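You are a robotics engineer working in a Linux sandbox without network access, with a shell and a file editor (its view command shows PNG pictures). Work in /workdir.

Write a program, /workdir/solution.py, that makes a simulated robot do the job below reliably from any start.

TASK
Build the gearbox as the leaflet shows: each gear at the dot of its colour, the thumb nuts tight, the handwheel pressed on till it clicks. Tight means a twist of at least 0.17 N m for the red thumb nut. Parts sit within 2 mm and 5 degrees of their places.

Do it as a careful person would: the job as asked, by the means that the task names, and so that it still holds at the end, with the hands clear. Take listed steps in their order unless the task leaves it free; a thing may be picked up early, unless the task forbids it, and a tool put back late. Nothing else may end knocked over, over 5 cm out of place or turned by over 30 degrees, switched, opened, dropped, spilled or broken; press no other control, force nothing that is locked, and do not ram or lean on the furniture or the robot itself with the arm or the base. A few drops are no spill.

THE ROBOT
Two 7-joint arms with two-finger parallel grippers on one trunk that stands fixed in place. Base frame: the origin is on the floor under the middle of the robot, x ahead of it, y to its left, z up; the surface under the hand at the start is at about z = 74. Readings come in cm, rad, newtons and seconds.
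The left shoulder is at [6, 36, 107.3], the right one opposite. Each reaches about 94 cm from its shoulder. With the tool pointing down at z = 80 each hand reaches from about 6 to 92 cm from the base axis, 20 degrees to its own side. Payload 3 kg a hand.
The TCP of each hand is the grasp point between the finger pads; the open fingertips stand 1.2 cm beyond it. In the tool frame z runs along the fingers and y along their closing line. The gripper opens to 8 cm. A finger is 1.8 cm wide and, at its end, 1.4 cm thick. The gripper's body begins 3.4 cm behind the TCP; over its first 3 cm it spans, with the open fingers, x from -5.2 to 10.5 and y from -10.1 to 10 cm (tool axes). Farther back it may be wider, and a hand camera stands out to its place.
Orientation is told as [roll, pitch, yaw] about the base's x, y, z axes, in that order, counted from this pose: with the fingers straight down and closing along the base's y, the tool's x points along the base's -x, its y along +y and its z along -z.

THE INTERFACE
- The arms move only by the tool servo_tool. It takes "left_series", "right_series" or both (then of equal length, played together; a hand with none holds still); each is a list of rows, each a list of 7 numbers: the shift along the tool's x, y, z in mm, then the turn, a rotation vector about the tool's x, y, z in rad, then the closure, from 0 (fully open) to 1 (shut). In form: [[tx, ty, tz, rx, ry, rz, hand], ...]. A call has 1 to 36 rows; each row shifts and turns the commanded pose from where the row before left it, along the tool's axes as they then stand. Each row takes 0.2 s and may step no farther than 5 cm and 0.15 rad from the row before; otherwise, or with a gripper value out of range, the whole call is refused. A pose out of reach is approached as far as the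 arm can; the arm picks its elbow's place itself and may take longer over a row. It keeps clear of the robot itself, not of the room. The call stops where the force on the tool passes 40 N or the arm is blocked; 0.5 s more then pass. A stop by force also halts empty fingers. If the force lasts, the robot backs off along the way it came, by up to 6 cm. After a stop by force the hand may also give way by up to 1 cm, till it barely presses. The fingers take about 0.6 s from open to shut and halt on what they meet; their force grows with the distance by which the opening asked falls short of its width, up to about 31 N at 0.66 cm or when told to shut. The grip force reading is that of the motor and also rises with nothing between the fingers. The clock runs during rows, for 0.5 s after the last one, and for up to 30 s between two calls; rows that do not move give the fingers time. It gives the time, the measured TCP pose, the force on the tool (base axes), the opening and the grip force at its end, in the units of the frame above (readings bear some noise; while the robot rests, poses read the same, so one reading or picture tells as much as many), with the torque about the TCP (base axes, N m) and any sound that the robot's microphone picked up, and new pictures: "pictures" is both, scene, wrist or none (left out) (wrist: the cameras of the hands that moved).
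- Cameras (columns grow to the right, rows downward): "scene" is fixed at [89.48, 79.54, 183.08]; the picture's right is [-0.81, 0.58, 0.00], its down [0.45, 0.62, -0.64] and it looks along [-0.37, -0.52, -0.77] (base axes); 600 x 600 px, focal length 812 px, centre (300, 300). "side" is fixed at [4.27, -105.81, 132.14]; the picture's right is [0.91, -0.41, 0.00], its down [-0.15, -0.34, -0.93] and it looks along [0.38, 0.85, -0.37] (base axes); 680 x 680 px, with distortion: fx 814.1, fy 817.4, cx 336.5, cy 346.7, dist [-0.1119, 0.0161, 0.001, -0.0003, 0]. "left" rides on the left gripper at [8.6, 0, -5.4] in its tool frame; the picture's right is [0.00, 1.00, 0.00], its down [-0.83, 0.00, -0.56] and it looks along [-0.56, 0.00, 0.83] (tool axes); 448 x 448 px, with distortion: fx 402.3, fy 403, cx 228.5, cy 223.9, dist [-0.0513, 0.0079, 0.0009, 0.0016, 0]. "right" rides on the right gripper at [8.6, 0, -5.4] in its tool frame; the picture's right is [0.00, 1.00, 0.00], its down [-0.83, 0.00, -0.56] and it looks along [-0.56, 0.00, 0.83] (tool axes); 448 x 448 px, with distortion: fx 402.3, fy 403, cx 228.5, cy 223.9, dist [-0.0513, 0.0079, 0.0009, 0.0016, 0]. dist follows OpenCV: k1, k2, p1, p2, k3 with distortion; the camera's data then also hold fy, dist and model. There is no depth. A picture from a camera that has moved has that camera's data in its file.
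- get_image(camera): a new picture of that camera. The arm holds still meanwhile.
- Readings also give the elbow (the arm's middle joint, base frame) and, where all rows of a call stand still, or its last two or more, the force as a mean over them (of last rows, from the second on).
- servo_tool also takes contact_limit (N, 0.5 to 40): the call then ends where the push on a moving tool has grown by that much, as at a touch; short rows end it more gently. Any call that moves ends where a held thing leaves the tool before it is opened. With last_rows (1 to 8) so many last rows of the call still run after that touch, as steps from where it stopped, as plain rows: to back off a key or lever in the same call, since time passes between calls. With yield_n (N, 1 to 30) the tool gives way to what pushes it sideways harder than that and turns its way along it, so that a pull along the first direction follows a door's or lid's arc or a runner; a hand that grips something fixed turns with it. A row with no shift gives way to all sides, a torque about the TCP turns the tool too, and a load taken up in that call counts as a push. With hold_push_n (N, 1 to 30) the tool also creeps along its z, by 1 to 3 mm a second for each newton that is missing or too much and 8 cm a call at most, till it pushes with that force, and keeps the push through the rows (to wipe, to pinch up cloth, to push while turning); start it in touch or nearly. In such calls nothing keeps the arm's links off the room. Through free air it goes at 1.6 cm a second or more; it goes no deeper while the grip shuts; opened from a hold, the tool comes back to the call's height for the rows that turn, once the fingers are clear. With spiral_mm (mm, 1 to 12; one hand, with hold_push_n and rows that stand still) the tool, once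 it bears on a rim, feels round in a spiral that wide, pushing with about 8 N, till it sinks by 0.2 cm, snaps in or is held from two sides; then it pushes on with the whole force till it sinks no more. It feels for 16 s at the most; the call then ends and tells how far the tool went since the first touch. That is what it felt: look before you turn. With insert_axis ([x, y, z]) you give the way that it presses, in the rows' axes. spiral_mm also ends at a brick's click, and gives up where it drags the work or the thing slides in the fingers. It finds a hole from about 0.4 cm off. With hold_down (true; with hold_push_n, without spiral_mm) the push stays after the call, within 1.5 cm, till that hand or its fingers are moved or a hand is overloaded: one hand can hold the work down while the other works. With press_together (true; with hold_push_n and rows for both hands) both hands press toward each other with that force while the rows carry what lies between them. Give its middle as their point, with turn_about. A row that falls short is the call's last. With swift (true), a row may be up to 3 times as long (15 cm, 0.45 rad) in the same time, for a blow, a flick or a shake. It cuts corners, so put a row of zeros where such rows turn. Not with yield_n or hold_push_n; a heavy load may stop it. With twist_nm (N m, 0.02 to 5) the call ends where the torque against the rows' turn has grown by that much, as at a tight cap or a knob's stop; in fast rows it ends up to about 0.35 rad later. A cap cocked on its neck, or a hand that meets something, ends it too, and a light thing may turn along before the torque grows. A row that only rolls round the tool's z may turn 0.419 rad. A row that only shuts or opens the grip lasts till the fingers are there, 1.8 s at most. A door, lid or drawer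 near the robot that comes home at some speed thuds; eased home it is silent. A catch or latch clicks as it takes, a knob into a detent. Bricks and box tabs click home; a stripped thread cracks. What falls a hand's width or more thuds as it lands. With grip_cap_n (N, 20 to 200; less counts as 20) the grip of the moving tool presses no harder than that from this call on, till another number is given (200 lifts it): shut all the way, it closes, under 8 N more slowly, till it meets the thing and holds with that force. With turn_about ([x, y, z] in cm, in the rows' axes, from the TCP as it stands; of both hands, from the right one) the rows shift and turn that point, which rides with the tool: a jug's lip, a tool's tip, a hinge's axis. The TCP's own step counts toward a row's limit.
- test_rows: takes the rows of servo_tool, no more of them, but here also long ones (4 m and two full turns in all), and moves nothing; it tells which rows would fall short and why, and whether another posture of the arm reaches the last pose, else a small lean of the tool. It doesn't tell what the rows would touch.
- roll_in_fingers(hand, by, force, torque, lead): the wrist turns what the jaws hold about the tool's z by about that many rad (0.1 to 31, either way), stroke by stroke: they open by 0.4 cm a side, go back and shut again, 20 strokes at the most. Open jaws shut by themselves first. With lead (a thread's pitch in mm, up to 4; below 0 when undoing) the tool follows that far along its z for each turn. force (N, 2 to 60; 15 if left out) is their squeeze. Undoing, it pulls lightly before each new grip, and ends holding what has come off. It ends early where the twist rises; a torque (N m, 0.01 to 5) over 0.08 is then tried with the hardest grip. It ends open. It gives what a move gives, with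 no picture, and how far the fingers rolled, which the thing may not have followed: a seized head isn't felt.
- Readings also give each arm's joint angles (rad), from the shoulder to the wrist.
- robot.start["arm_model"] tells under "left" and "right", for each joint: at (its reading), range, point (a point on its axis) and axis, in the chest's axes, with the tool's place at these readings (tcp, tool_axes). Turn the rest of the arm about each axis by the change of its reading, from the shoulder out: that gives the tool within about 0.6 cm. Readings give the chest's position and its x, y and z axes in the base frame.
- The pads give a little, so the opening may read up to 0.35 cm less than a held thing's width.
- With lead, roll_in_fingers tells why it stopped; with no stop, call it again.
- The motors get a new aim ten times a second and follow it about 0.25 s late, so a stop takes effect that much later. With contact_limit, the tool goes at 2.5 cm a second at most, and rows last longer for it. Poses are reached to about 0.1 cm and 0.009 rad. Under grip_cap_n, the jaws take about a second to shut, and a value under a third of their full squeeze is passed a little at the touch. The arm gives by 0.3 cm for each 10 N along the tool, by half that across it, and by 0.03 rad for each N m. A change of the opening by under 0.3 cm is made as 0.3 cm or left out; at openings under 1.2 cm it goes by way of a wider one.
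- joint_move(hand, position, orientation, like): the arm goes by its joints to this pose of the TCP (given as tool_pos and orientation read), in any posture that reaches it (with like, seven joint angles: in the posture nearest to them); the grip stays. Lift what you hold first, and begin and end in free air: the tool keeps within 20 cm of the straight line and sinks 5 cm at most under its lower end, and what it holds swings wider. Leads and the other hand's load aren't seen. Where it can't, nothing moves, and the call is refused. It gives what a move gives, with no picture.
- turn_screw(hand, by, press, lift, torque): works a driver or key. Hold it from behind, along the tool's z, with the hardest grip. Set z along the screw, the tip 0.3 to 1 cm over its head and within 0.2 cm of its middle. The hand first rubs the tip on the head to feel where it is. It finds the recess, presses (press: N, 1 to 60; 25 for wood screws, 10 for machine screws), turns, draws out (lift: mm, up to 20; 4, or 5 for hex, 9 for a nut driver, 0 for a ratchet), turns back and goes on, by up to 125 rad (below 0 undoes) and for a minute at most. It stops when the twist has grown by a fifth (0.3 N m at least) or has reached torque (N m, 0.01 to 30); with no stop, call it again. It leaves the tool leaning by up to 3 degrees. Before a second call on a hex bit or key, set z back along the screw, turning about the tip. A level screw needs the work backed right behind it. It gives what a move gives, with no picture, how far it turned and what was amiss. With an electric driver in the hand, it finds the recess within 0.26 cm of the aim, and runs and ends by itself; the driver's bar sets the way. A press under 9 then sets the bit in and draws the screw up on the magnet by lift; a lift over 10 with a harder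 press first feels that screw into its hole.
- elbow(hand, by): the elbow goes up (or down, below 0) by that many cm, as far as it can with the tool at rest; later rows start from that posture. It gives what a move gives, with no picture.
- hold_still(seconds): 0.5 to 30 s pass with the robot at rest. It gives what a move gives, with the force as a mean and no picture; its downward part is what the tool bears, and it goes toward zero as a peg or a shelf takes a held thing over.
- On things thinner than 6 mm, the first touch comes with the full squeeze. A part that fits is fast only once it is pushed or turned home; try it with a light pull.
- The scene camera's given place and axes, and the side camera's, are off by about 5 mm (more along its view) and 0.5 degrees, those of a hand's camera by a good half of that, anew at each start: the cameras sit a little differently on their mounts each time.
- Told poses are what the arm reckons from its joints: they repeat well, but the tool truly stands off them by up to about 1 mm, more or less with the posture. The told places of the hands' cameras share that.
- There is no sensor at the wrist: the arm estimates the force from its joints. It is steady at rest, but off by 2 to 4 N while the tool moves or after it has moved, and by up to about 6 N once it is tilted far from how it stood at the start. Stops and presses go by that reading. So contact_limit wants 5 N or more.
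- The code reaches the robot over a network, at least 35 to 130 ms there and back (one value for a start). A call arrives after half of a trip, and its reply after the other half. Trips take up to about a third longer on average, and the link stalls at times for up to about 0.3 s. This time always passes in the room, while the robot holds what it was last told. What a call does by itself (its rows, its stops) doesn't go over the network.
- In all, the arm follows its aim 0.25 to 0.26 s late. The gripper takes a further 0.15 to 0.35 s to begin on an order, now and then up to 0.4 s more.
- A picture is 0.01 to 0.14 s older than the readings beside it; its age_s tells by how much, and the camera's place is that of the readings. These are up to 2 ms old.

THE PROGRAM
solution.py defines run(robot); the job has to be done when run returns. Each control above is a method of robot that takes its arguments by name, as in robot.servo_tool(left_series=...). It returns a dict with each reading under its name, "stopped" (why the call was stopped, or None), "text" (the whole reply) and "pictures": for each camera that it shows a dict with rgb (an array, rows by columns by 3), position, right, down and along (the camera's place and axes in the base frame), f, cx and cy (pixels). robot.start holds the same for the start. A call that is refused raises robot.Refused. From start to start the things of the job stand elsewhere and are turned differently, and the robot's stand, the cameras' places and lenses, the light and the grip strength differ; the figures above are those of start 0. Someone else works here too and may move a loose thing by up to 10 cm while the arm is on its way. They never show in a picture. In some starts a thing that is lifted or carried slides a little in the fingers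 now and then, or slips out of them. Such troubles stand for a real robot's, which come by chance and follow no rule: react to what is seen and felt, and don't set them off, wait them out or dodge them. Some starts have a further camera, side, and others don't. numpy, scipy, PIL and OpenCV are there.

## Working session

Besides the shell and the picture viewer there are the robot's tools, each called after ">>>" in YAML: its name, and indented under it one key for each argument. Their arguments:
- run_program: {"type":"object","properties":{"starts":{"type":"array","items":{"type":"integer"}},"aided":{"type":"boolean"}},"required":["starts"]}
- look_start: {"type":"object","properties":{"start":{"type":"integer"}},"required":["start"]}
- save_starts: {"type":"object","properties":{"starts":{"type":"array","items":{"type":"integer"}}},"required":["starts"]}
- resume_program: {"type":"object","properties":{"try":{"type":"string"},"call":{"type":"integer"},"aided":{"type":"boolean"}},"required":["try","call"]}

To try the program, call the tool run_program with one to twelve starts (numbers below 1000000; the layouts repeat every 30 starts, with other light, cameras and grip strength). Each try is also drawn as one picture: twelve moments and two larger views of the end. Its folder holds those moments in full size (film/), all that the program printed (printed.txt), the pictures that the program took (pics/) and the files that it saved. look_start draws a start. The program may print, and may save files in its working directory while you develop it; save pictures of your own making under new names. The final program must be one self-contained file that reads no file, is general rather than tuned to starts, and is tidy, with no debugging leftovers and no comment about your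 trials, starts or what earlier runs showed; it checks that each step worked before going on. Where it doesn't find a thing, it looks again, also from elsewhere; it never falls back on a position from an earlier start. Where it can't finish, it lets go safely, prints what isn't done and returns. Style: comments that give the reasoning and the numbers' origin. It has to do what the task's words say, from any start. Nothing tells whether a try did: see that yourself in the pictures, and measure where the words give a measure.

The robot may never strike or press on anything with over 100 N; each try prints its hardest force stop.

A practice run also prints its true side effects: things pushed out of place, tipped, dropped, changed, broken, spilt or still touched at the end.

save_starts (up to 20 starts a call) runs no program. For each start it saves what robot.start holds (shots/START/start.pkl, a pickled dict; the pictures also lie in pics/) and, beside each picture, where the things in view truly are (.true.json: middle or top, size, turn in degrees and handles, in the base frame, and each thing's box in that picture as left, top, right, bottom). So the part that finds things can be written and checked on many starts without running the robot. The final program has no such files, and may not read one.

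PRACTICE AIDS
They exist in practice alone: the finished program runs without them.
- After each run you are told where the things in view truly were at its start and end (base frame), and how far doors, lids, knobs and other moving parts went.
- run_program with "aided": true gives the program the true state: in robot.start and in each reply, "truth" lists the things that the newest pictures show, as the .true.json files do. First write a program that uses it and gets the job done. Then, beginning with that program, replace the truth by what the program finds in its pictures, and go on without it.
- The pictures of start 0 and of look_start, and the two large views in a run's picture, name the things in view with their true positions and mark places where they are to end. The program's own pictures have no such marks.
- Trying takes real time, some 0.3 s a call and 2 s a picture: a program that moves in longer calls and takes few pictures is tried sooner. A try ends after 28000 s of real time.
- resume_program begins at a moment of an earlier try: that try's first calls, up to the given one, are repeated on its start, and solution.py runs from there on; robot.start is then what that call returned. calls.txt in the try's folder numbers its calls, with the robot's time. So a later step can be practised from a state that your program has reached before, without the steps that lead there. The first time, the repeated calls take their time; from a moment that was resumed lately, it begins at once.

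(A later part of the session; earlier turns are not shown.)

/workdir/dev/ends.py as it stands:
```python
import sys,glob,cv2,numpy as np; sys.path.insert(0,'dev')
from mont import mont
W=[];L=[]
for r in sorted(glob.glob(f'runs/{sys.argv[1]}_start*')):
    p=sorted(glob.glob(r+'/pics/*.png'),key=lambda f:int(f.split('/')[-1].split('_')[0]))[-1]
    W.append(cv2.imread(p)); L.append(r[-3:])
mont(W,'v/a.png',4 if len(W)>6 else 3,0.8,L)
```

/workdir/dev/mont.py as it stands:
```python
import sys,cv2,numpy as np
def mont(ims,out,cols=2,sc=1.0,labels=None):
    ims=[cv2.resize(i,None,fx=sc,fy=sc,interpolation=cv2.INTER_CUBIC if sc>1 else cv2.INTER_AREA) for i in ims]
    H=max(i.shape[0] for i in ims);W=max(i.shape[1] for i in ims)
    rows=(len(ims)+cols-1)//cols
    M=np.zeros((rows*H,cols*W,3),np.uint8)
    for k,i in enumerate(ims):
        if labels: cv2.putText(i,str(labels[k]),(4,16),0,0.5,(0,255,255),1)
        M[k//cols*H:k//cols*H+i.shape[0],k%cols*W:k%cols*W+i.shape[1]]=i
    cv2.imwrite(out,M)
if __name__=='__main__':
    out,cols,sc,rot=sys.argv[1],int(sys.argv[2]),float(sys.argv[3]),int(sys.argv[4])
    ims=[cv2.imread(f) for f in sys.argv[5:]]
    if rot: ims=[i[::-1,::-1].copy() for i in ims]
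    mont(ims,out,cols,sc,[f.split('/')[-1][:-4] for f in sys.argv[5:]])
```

View /workdir/v/a.png

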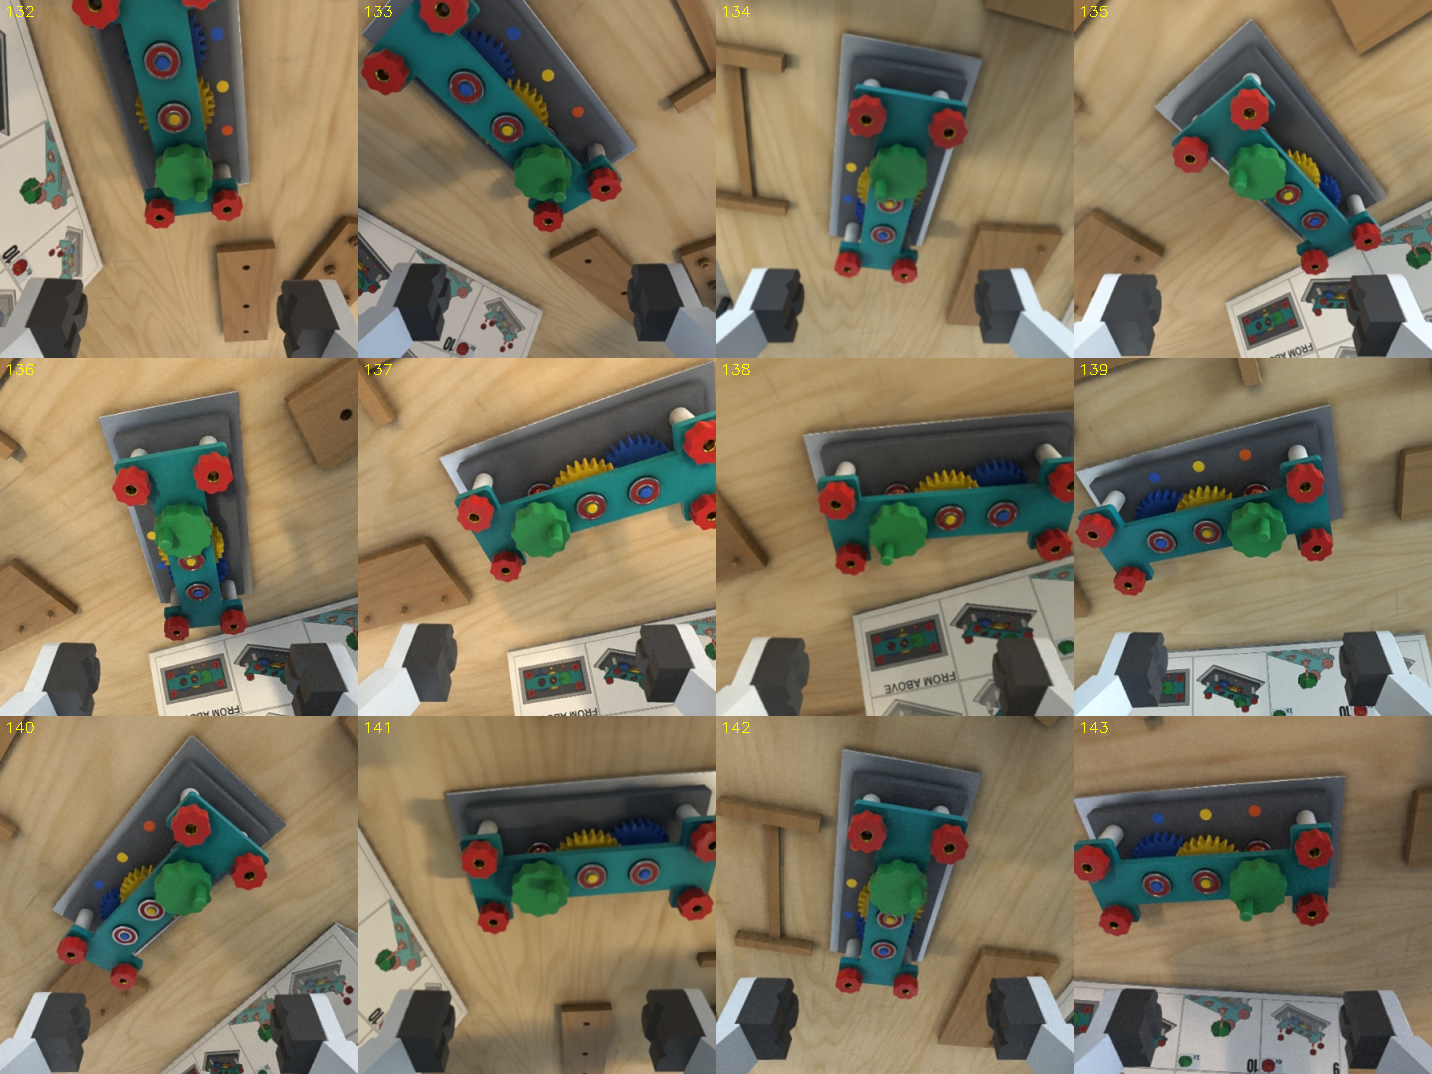

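>>> run_program:
  starts: [144,145,146,147,148,149]

```text
start 144: the program ran to its end; ended at 1598 s after 706 calls; force stops 0; side effects: none; picture: runs/042_start144/film.png
truly, at the start (base frame, cm): gearbox base middle [62.2, 9.9, 77.3], turned -79.0 degrees; orange pinion middle [40.6, 49.8, 76.9], turned -62.0 degrees; yellow double gear middle [71.2, 41.5, 76.4], turned -44.0 degrees; blue output gear middle [59.7, 32.3, 77.1], turned -87.0 degrees; ball bearing middle [50.9, 41.6, 76.4], turned -96.0 degrees; ball bearing middle [50.4, 36.2, 76.4], turned -96.0 degrees; ball bearing middle [49.8, 30.8, 76.4], turned -96.0 degrees; ball bearing middle [45.5, 42.1, 76.4], turned -96.0 degrees; ball bearing middle [45.0, 36.7, 76.4], turned -96.0 degrees; ball bearing middle [44.5, 31.3, 76.4], turned -96.0 degrees; white spacer middle [42.1, -10.9, 75.6], turned 13.0 degrees; white spacer middle [52.7, -27.3, 75.6], turned -44.0 degrees; white spacer middle [71.9, -11.3, 75.6], turned -53.0 degrees; white spacer middle [46.7, -24.0, 75.6], turned -128.0 degrees; teal top plate middle [43.3, 5.5, 75.5], turned 87.0 degrees; red thumb nut middle [62.8, -12.6, 76.1], turned 3.0 degrees
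truly, at the end (base frame, cm): gearbox base middle [61.9, 9.8, 77.3], turned -79.0 degrees; orange pinion middle [61.2, 13.5, 78.5], turned -52.0 degrees; yellow double gear middle [61.9, 9.7, 77.9], turned 115.0 degrees; blue output gear middle [62.6, 6.0, 77.9], turned -127.0 degrees; ball bearing middle [62.6, 6.0, 75.8], turned -160.0 degrees; ball bearing middle [61.9, 9.7, 75.8], turned -118.0 degrees; ball bearing middle [61.2, 13.5, 75.8], turned -134.0 degrees; ball bearing middle [62.6, 5.9, 79.7], turned -141.0 degrees; ball bearing middle [61.9, 9.7, 79.8], turned -116.0 degrees; ball bearing middle [61.2, 13.5, 79.7], turned -124.0 degrees; white spacer middle [66.0, 2.6, 77.5], turned 40.0 degrees; white spacer middle [60.7, 1.6, 77.5], turned -21.0 degrees; white spacer middle [57.8, 17.0, 77.5], turned -30.0 degrees; white spacer middle [63.1, 17.9, 77.5], turned -108.0 degrees; teal top plate middle [61.9, 9.7, 79.4], turned 101.0 degrees; red thumb nut middle [63.1, 17.9, 80.5], turned 26.0 degrees
Trying again: the yellow gear has moved.
The gearbox is built.

start 145: the program ran to its end; ended at 1666 s after 704 calls; force stops 0; side effects: none; picture: runs/042_start145/film.png
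truly, at the start (base frame, cm): gearbox base middle [61.1, 2.1, 77.3], turned -92.0 degrees; orange pinion middle [51.8, 37.4, 76.9], turned 167.0 degrees; yellow double gear middle [68.0, 27.3, 77.1], turned -90.0 degrees; blue output gear middle [68.0, 18.5, 77.1], turned -90.0 degrees; ball bearing middle [54.4, 29.0, 76.4], turned -108.0 degrees; ball bearing middle [52.7, 23.9, 76.4], turned -108.0 degrees; ball bearing middle [51.1, 18.8, 76.4], turned -108.0 degrees; ball bearing middle [49.2, 30.7, 76.4], turned -108.0 degrees; ball bearing middle [47.6, 25.6, 76.4], turned -108.0 degrees; ball bearing middle [45.9, 20.4, 76.4], turned -108.0 degrees; white spacer middle [38.7, -6.1, 75.6], turned -53.0 degrees; white spacer middle [52.1, -26.9, 75.6], turned -86.0 degrees; white spacer middle [64.1, -20.5, 77.0], turned -38.0 degrees; white spacer middle [67.5, -39.3, 75.6], turned 142.0 degrees; teal top plate middle [46.4, 1.4, 75.7], turned -98.0 degrees; red thumb nut middle [56.5, -14.8, 74.7], turned 10.0 degrees
truly, at the end (base frame, cm): gearbox base middle [60.8, 2.0, 77.3], turned -92.0 degrees; orange pinion middle [61.0, 5.8, 78.5], turned 169.0 degrees; yellow double gear middle [60.8, 2.0, 77.9], turned -74.0 degrees; blue output gear middle [60.7, -1.9, 77.9], turned -113.0 degrees; ball bearing middle [60.7, -1.9, 75.8], turned -160.0 degrees; ball bearing middle [60.8, 2.0, 75.8], turned -140.0 degrees; ball bearing middle [61.0, 5.8, 75.8], turned -150.0 degrees; ball bearing middle [60.8, 2.0, 79.7], turned -125.0 degrees; ball bearing middle [61.0, 5.8, 79.7], turned -127.0 degrees; ball bearing middle [60.7, -1.9, 79.7], turned -123.0 degrees; white spacer middle [63.3, -5.9, 77.5], turned -55.0 degrees; white spacer middle [57.9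, -5.7, 77.5], turned -92.0 degrees; white spacer middle [63.8, 9.7, 77.5], turned -23.0 degrees; white spacer middle [58.4, 9.9, 77.5], turned -137.0 degrees; teal top plate middle [60.8, 2.0, 79.4], turned -92.0 degrees; red thumb nut middle [63.2, -5.9, 80.5], turned 66.0 degrees
Trying again: lifting the blue gear: stopped in row 11 (left hand): the held thing left the tool; the commanded pose is now the measured one.
The gearbox is built.

start 146: the program ran to its end; ended at 1654 s after 726 calls; force stops 0; side effects: none; picture: runs/042_start146/film.png
truly, at the start (base frame, cm): gearbox base middle [58.1, 7.3, 77.3], turned -96.0 degrees; orange pinion middle [65.2, 23.9, 76.9], turned 6.0 degrees; yellow double gear middle [76.5, 31.4, 76.4], turned 123.0 degrees; blue output gear middle [66.9, 36.9, 76.4], turned -55.0 degrees; ball bearing middle [49.7, 34.9, 76.4], turned -99.0 degrees; ball bearing middle [48.9, 29.6, 76.4], turned -99.0 degrees; ball bearing middle [48.1, 24.3, 76.4], turned -99.0 degrees; ball bearing middle [44.4, 35.8, 76.4], turned -99.0 degrees; ball bearing middle [43.6, 30.4, 76.4], turned -99.0 degrees; ball bearing middle [42.8, 25.1, 76.4], turned -99.0 degrees; white spacer middle [39.1, -24.9, 75.6], turned -36.0 degrees; white spacer middle [38.3, -13.0, 75.6], turned -77.0 degrees; white spacer middle [63.9, -16.3, 75.6], turned -150.0 degrees; white spacer middle [33.1, -15.6, 75.6], turned -33.0 degrees; teal top plate middle [37.5, 10.1, 75.7], turned -91.0 degrees; red thumb nut middle [52.8, -9.4, 76.1], turned -90.0 degrees
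truly, at the end (base frame, cm): gearbox base middle [57.7, 6.9, 77.3], turned -98.0 degrees; orange pinion middle [58.3, 10.7, 78.5], turned 34.0 degrees; yellow double gear middle [57.8, 6.9, 77.9], turned 91.0 degrees; blue output gear middle [57.2, 3.0, 77.9], turned -102.0 degrees; ball bearing middle [57.2, 3.0, 75.8], turned -166.0 degrees; ball bearing middle [58.3, 10.7, 75.8], turned -153.0 degrees; ball bearing middle [57.8, 6.8, 75.8], turned -116.0 degrees; ball bearing middle [57.3, 3.0, 79.7], turned -129.0 degrees; ball bearing middle [58.3, 10.7, 79.7], turned -128.0 degrees; ball bearing middle [57.8, 6.8, 79.7], turned -104.0 degrees; white spacer middle [61.4, 14.2, 77.5], turned 128.0 degrees; white spacer middle [54.0, -0.5, 77.5], turned -100.0 degrees; white spacer middle [56.1, 15.0, 77.5], turned -139.0 degrees; white spacer middle [59.4, -1.2, 77.5], turned -8.0 degrees; teal top plate middle [57.8, 6.9, 79.4], turned -98.0 degrees; red thumb nut middle [59.4, -1.2, 80.5], turned -51.0 degrees
Trying again: the left hand was stopped on its way: stopped (left hand): the held thing left the tool; the commanded pose is now the measured one.
The gearbox is built.

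start 147: the program ran to its end; ended at 1831 s after 818 calls; force stops 0; side effects: none; picture: runs/042_start147/film.png
truly, at the start (base frame, cm): gearbox base middle [56.0, -3.1, 77.3], turned -101.0 degrees; orange pinion middle [40.9, 36.9, 75.4], turned -81.0 degrees; yellow double gear middle [62.0, 36.3, 76.4], turned 56.0 degrees; blue output gear middle [58.0, 23.4, 76.3], turned -147.0 degrees; ball bearing middle [41.3, 32.4, 76.4], turned -81.0 degrees; ball bearing middle [42.1, 27.0, 76.4], turned -81.0 degrees; ball bearing middle [43.0, 21.7, 76.4], turned -81.0 degrees; ball bearing middle [35.9, 31.5, 76.4], turned -81.0 degrees; ball bearing middle [36.8, 26.2, 76.4], turned -81.0 degrees; ball bearing middle [37.7, 20.8, 76.4], turned -81.0 degrees; white spacer middle [49.0, -36.0, 75.6], turned -121.0 degrees; white spacer middle [67.4, 1.8, 75.6], turned -121.0 degrees; white spacer middle [66.0, -6.5, 75.6], turned 27.0 degrees; white spacer middle [65.7, -17.6, 75.6], turned -14.0 degrees; teal top plate middle [41.9, 4.9, 75.7], turned -95.0 degrees; red thumb nut middle [45.0, -17.7, 74.7], turned -76.0 degrees
truly, at the end (base frame, cm): gearbox base middle [56.0, -3.2, 77.3], turned -101.0 degrees; orange pinion middle [56.8, 0.6, 78.5], turned -46.0 degrees; yellow double gear middle [56.0, -3.2, 77.9], turned 52.0 degrees; blue output gear middle [55.2, -7.0, 77.9], turned 144.0 degrees; ball bearing middle [56.8, 0.6, 75.8], turned -139.0 degrees; ball bearing middle [56.0, -3.2, 75.8], turned -108.0 degrees; ball bearing middle [55.2, -7.0, 75.8], turned -137.0 degrees; ball bearing middle [56.8, 0.6, 79.7], turned -99.0 degrees; ball bearing middle [56.0, -3.2, 79.7], turned -107.0 degrees; ball bearing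 middle [55.3, -7.0, 79.7], turned -110.0 degrees; white spacer middle [57.2, -11.4, 77.5], turned -43.0 degrees; white spacer middle [54.9, 4.9, 77.5], turned -47.0 degrees; white spacer middle [60.2, 3.9, 77.5], turned 64.0 degrees; white spacer middle [51.8, -10.3, 77.5], turned 21.0 degrees; teal top plate middle [56.1, -3.2, 79.4], turned -101.0 degrees; red thumb nut middle [57.1, -11.4, 80.5], turned -85.0 degrees
Trying again: lifting the top plate: stopped in row 11 (right hand): the held thing left the tool; the commanded pose is now the measured one.
Trying again: lifting the top plate: stopped in row 11 (right hand): the held thing left the tool; the commanded pose is now the measured one.
The gearbox is built.

start 148: the program ran to its end; ended at 1596 s after 678 calls; force stops 0; side effects: none; picture: runs/042_start148/film.png
truly, at the start (base frame, cm): gearbox base middle [64.1, 10.7, 77.3], turned -89.0 degrees; orange pinion middle [79.1, 49.9, 76.9], turned 85.0 degrees; yellow double gear middle [67.5, 37.3, 77.1], turned -90.0 degrees; blue output gear middle [77.7, 23.2, 76.4], turned -82.0 degrees; ball bearing middle [56.8, 42.1, 76.4], turned -92.0 degrees; ball bearing middle [56.6, 36.7, 76.4], turned -92.0 degrees; ball bearing middle [56.4, 31.3, 76.4], turned -92.0 degrees; ball bearing middle [51.4, 42.3, 76.4], turned -92.0 degrees; ball bearing middle [51.2, 36.9, 76.4], turned -92.0 degrees; ball bearing middle [51.0, 31.5, 76.4], turned -92.0 degrees; white spacer middle [50.9, -4.3, 75.6], turned -163.0 degrees; white spacer middle [78.0, -8.0, 75.6], turned 3.0 degrees; white spacer middle [73.2, 6.3, 75.6], turned 17.0 degrees; white spacer middle [72.0, -28.0, 75.6], turned 39.0 degrees; teal top plate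 middle [50.5, 15.1, 75.7], turned -106.0 degrees; red thumb nut middle [67.0, -4.1, 76.1], turned -43.0 degrees
truly, at the end (base frame, cm): gearbox base middle [63.7, 10.3, 77.3], turned -88.0 degrees; orange pinion middle [63.6, 14.2, 78.5], turned 85.0 degrees; yellow double gear middle [63.7, 10.3, 77.9], turned -85.0 degrees; blue output gear middle [63.8, 6.5, 77.9], turned -90.0 degrees; ball bearing middle [63.6, 14.2, 79.7], turned -139.0 degrees; ball bearing middle [63.7, 10.3, 75.8], turned -119.0 degrees; ball bearing middle [63.8, 6.5, 75.8], turned -146.0 degrees; ball bearing middle [63.6, 14.2, 75.8], turned -163.0 degrees; ball bearing middle [63.7, 10.3, 79.7], turned -122.0 degrees; ball bearing middle [63.8, 6.5, 79.7], turned -117.0 degrees; white spacer middle [66.5, 2.6, 77.5], turned -139.0 degrees; white spacer middle [60.8, 18.1, 77.5], turned 81.0 degrees; white spacer middle [61.2, 2.5, 77.5], turned 101.0 degrees; white spacer middle [66.2, 18.2, 77.5], turned 71.0 degrees; teal top plate middle [63.7, 10.3, 79.4], turned -88.0 degrees; red thumb nut middle [66.2, 18.2, 80.5], turned -172.0 degrees
The gearbox is built.

start 149: the program ran to its end; ended at 1535 s after 656 calls; force stops 0; side effects: none; picture: runs/042_start149/film.png
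truly, at the start (base frame, cm): gearbox base middle [63.1, 6.8, 77.3], turned -85.0 degrees; orange pinion middle [76.2, 0.4, 76.9], turned -171.0 degrees; yellow double gear middle [72.8, 34.4, 76.4], turned 16.0 degrees; blue output gear middle [63.3, 26.7, 77.1], turned -86.0 degrees; ball bearing middle [50.4, 34.9, 76.4], turned -85.0 degrees; ball bearing middle [50.8, 29.5, 76.4], turned -85.0 degrees; ball bearing middle [51.2, 24.1, 76.4], turned -85.0 degrees; ball bearing middle [45.0, 34.5, 76.4], turned -85.0 degrees; ball bearing middle [45.4, 29.1, 76.4], turned -85.0 degrees; ball bearing middle [45.8, 23.7, 76.4], turned -85.0 degrees; white spacer middle [46.2, -8.9, 75.6], turned 72.0 degrees; white spacer middle [59.7, -36.4, 75.6], turned 57.0 degrees; white spacer middle [71.5, -21.2, 75.6], turned 11.0 degrees; white spacer middle [69.5, -10.7, 75.6], turned 147.0 degrees; teal top plate middle [45.9, 3.7, 75.7], turned -66.0 degrees; red thumb nut middle [60.4, -10.9, 74.7], turned 137.0 degrees
truly, at the end (base frame, cm): gearbox base middle [63.2, 6.7, 77.3], turned -85.0 degrees; orange pinion middle [62.8, 10.5, 78.5], turned -131.0 degrees; yellow double gear middle [63.2, 6.7, 77.9], turned 34.0 degrees; blue output gear middle [63.6, 2.8, 77.9], turned -112.0 degrees; ball bearing middle [62.8, 10.5, 75.8], turned -129.0 degrees; ball bearing middle [63.2, 6.7, 75.8], turned -98.0 degrees; ball bearing middle [63.6, 2.8, 75.8], turned -138.0 degrees; ball bearing middle [62.9, 10.5, 79.8], turned -99.0 degrees; ball bearing middle [63.2, 6.7, 79.7], turned -98.0 degrees; ball bearing middle [63.6, 2.8, 79.7], turned -86.0 degrees; white spacer middle [66.6, -0.9, 77.5], turned 78.0 degrees; white spacer middle [61.3, -1.4, 77.5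], turned 73.0 degrees; white spacer middle [65.1, 14.7, 77.5], turned 31.0 degrees; white spacer middle [59.8, 14.2, 77.5], turned -140.0 degrees; teal top plate middle [63.2, 6.7, 79.4], turned -85.0 degrees; red thumb nut middle [61.2, -1.4, 80.5], turned 157.0 degrees
The gearbox is built.
```

```bash
cd /workdir; cmp solution.py v/final_040.py && cmp solution.py runs/042_start149/solution.py && echo same; grep -c 'LOG\|pickle\|truth\|open(' solution.py; cat runs/04[012]_start*/printed.txt | sed 's/(left hand)\|(right hand)//; s/stopped in row [0-9]*/stopped/' | cut -c1-110 | sort | uniq -c | sort -rn; grep -l 'left the tool' runs/04[012]_start*/printed.txt | wc -l; python dev/ends.py 042
```

```text
same
0
     30 The gearbox is built.
      4 Trying again: the left hand was stopped on its way: stopped : the held thing left the tool; the commanded pose
      2 Trying again: the bearing has moved.
      2 Trying again: lifting the top plate: stopped : the held thing left the tool; the commanded pose is now the mea
      1 Trying again: the yellow gear has moved.
      1 Trying again: the thumb nut won't go down into its seat.
      1 Trying again: the right hand was stopped on its way: stopped : the held thing left the tool; the commanded pos
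      1 Trying again: the right hand was stopped on its way: it can't rise.
      1 Trying again: the left hand was stopped on its way: it can't rise.
      1 Trying again: the jaws shut to 0.0 cm, which is not the thumb nut.
      1 Trying again: the handwheel is not where it was seen.
      1 Trying again: the handwheel has moved.
      1 Trying again: the blue gear has moved.
      1 Trying again: the bearing is not in its seat.
      1 Trying again: lifting the thumb nut: stopped : the held thing left the tool; the commanded pose is now the mea
      1 Trying again: lifting the spacer: stopped : the held thing left the tool; the commanded pose is now the measur
      1 Trying again: lifting the blue gear: stopped : the held thing left the tool; the commanded pose is now the mea
8
```

View /workdir/v/a.png

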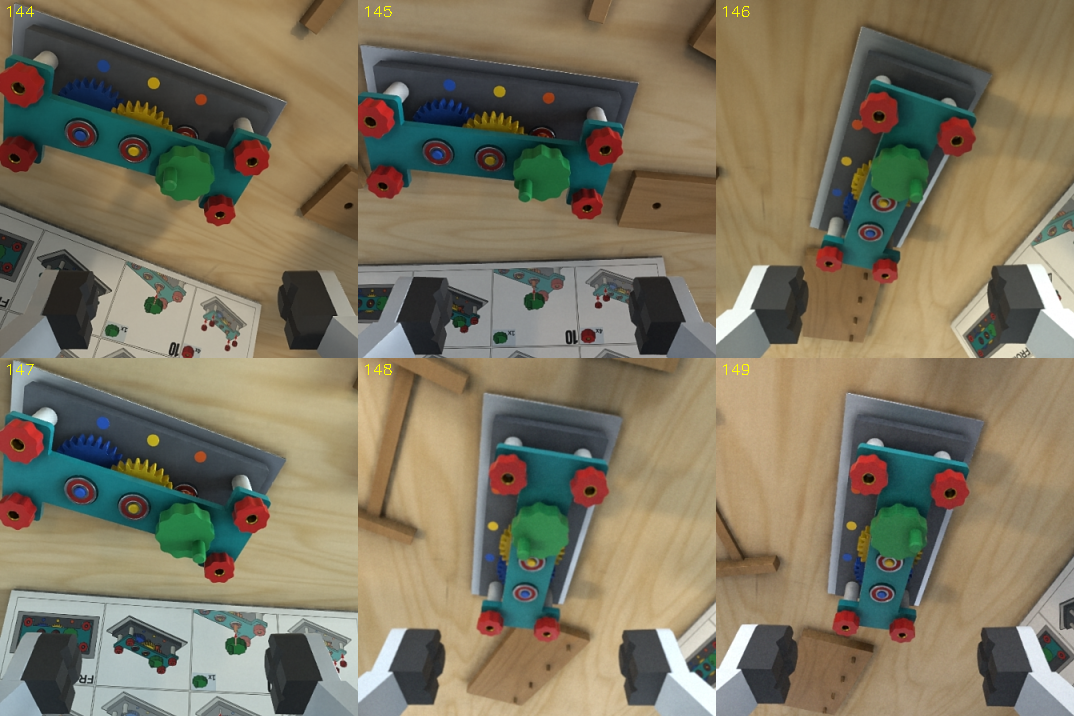

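```bash
cd /workdir && cmp solution.py v/final_040.py && echo "identical to the tested build" && python3 -m py_compile solution.py && echo compiles && wc -l solution.py && grep -nE "open\(|pickle|np\.load|imread|imwrite|truth" solution.py | head
```

```text
identical to the tested build
compiles
2016 solution.py
```

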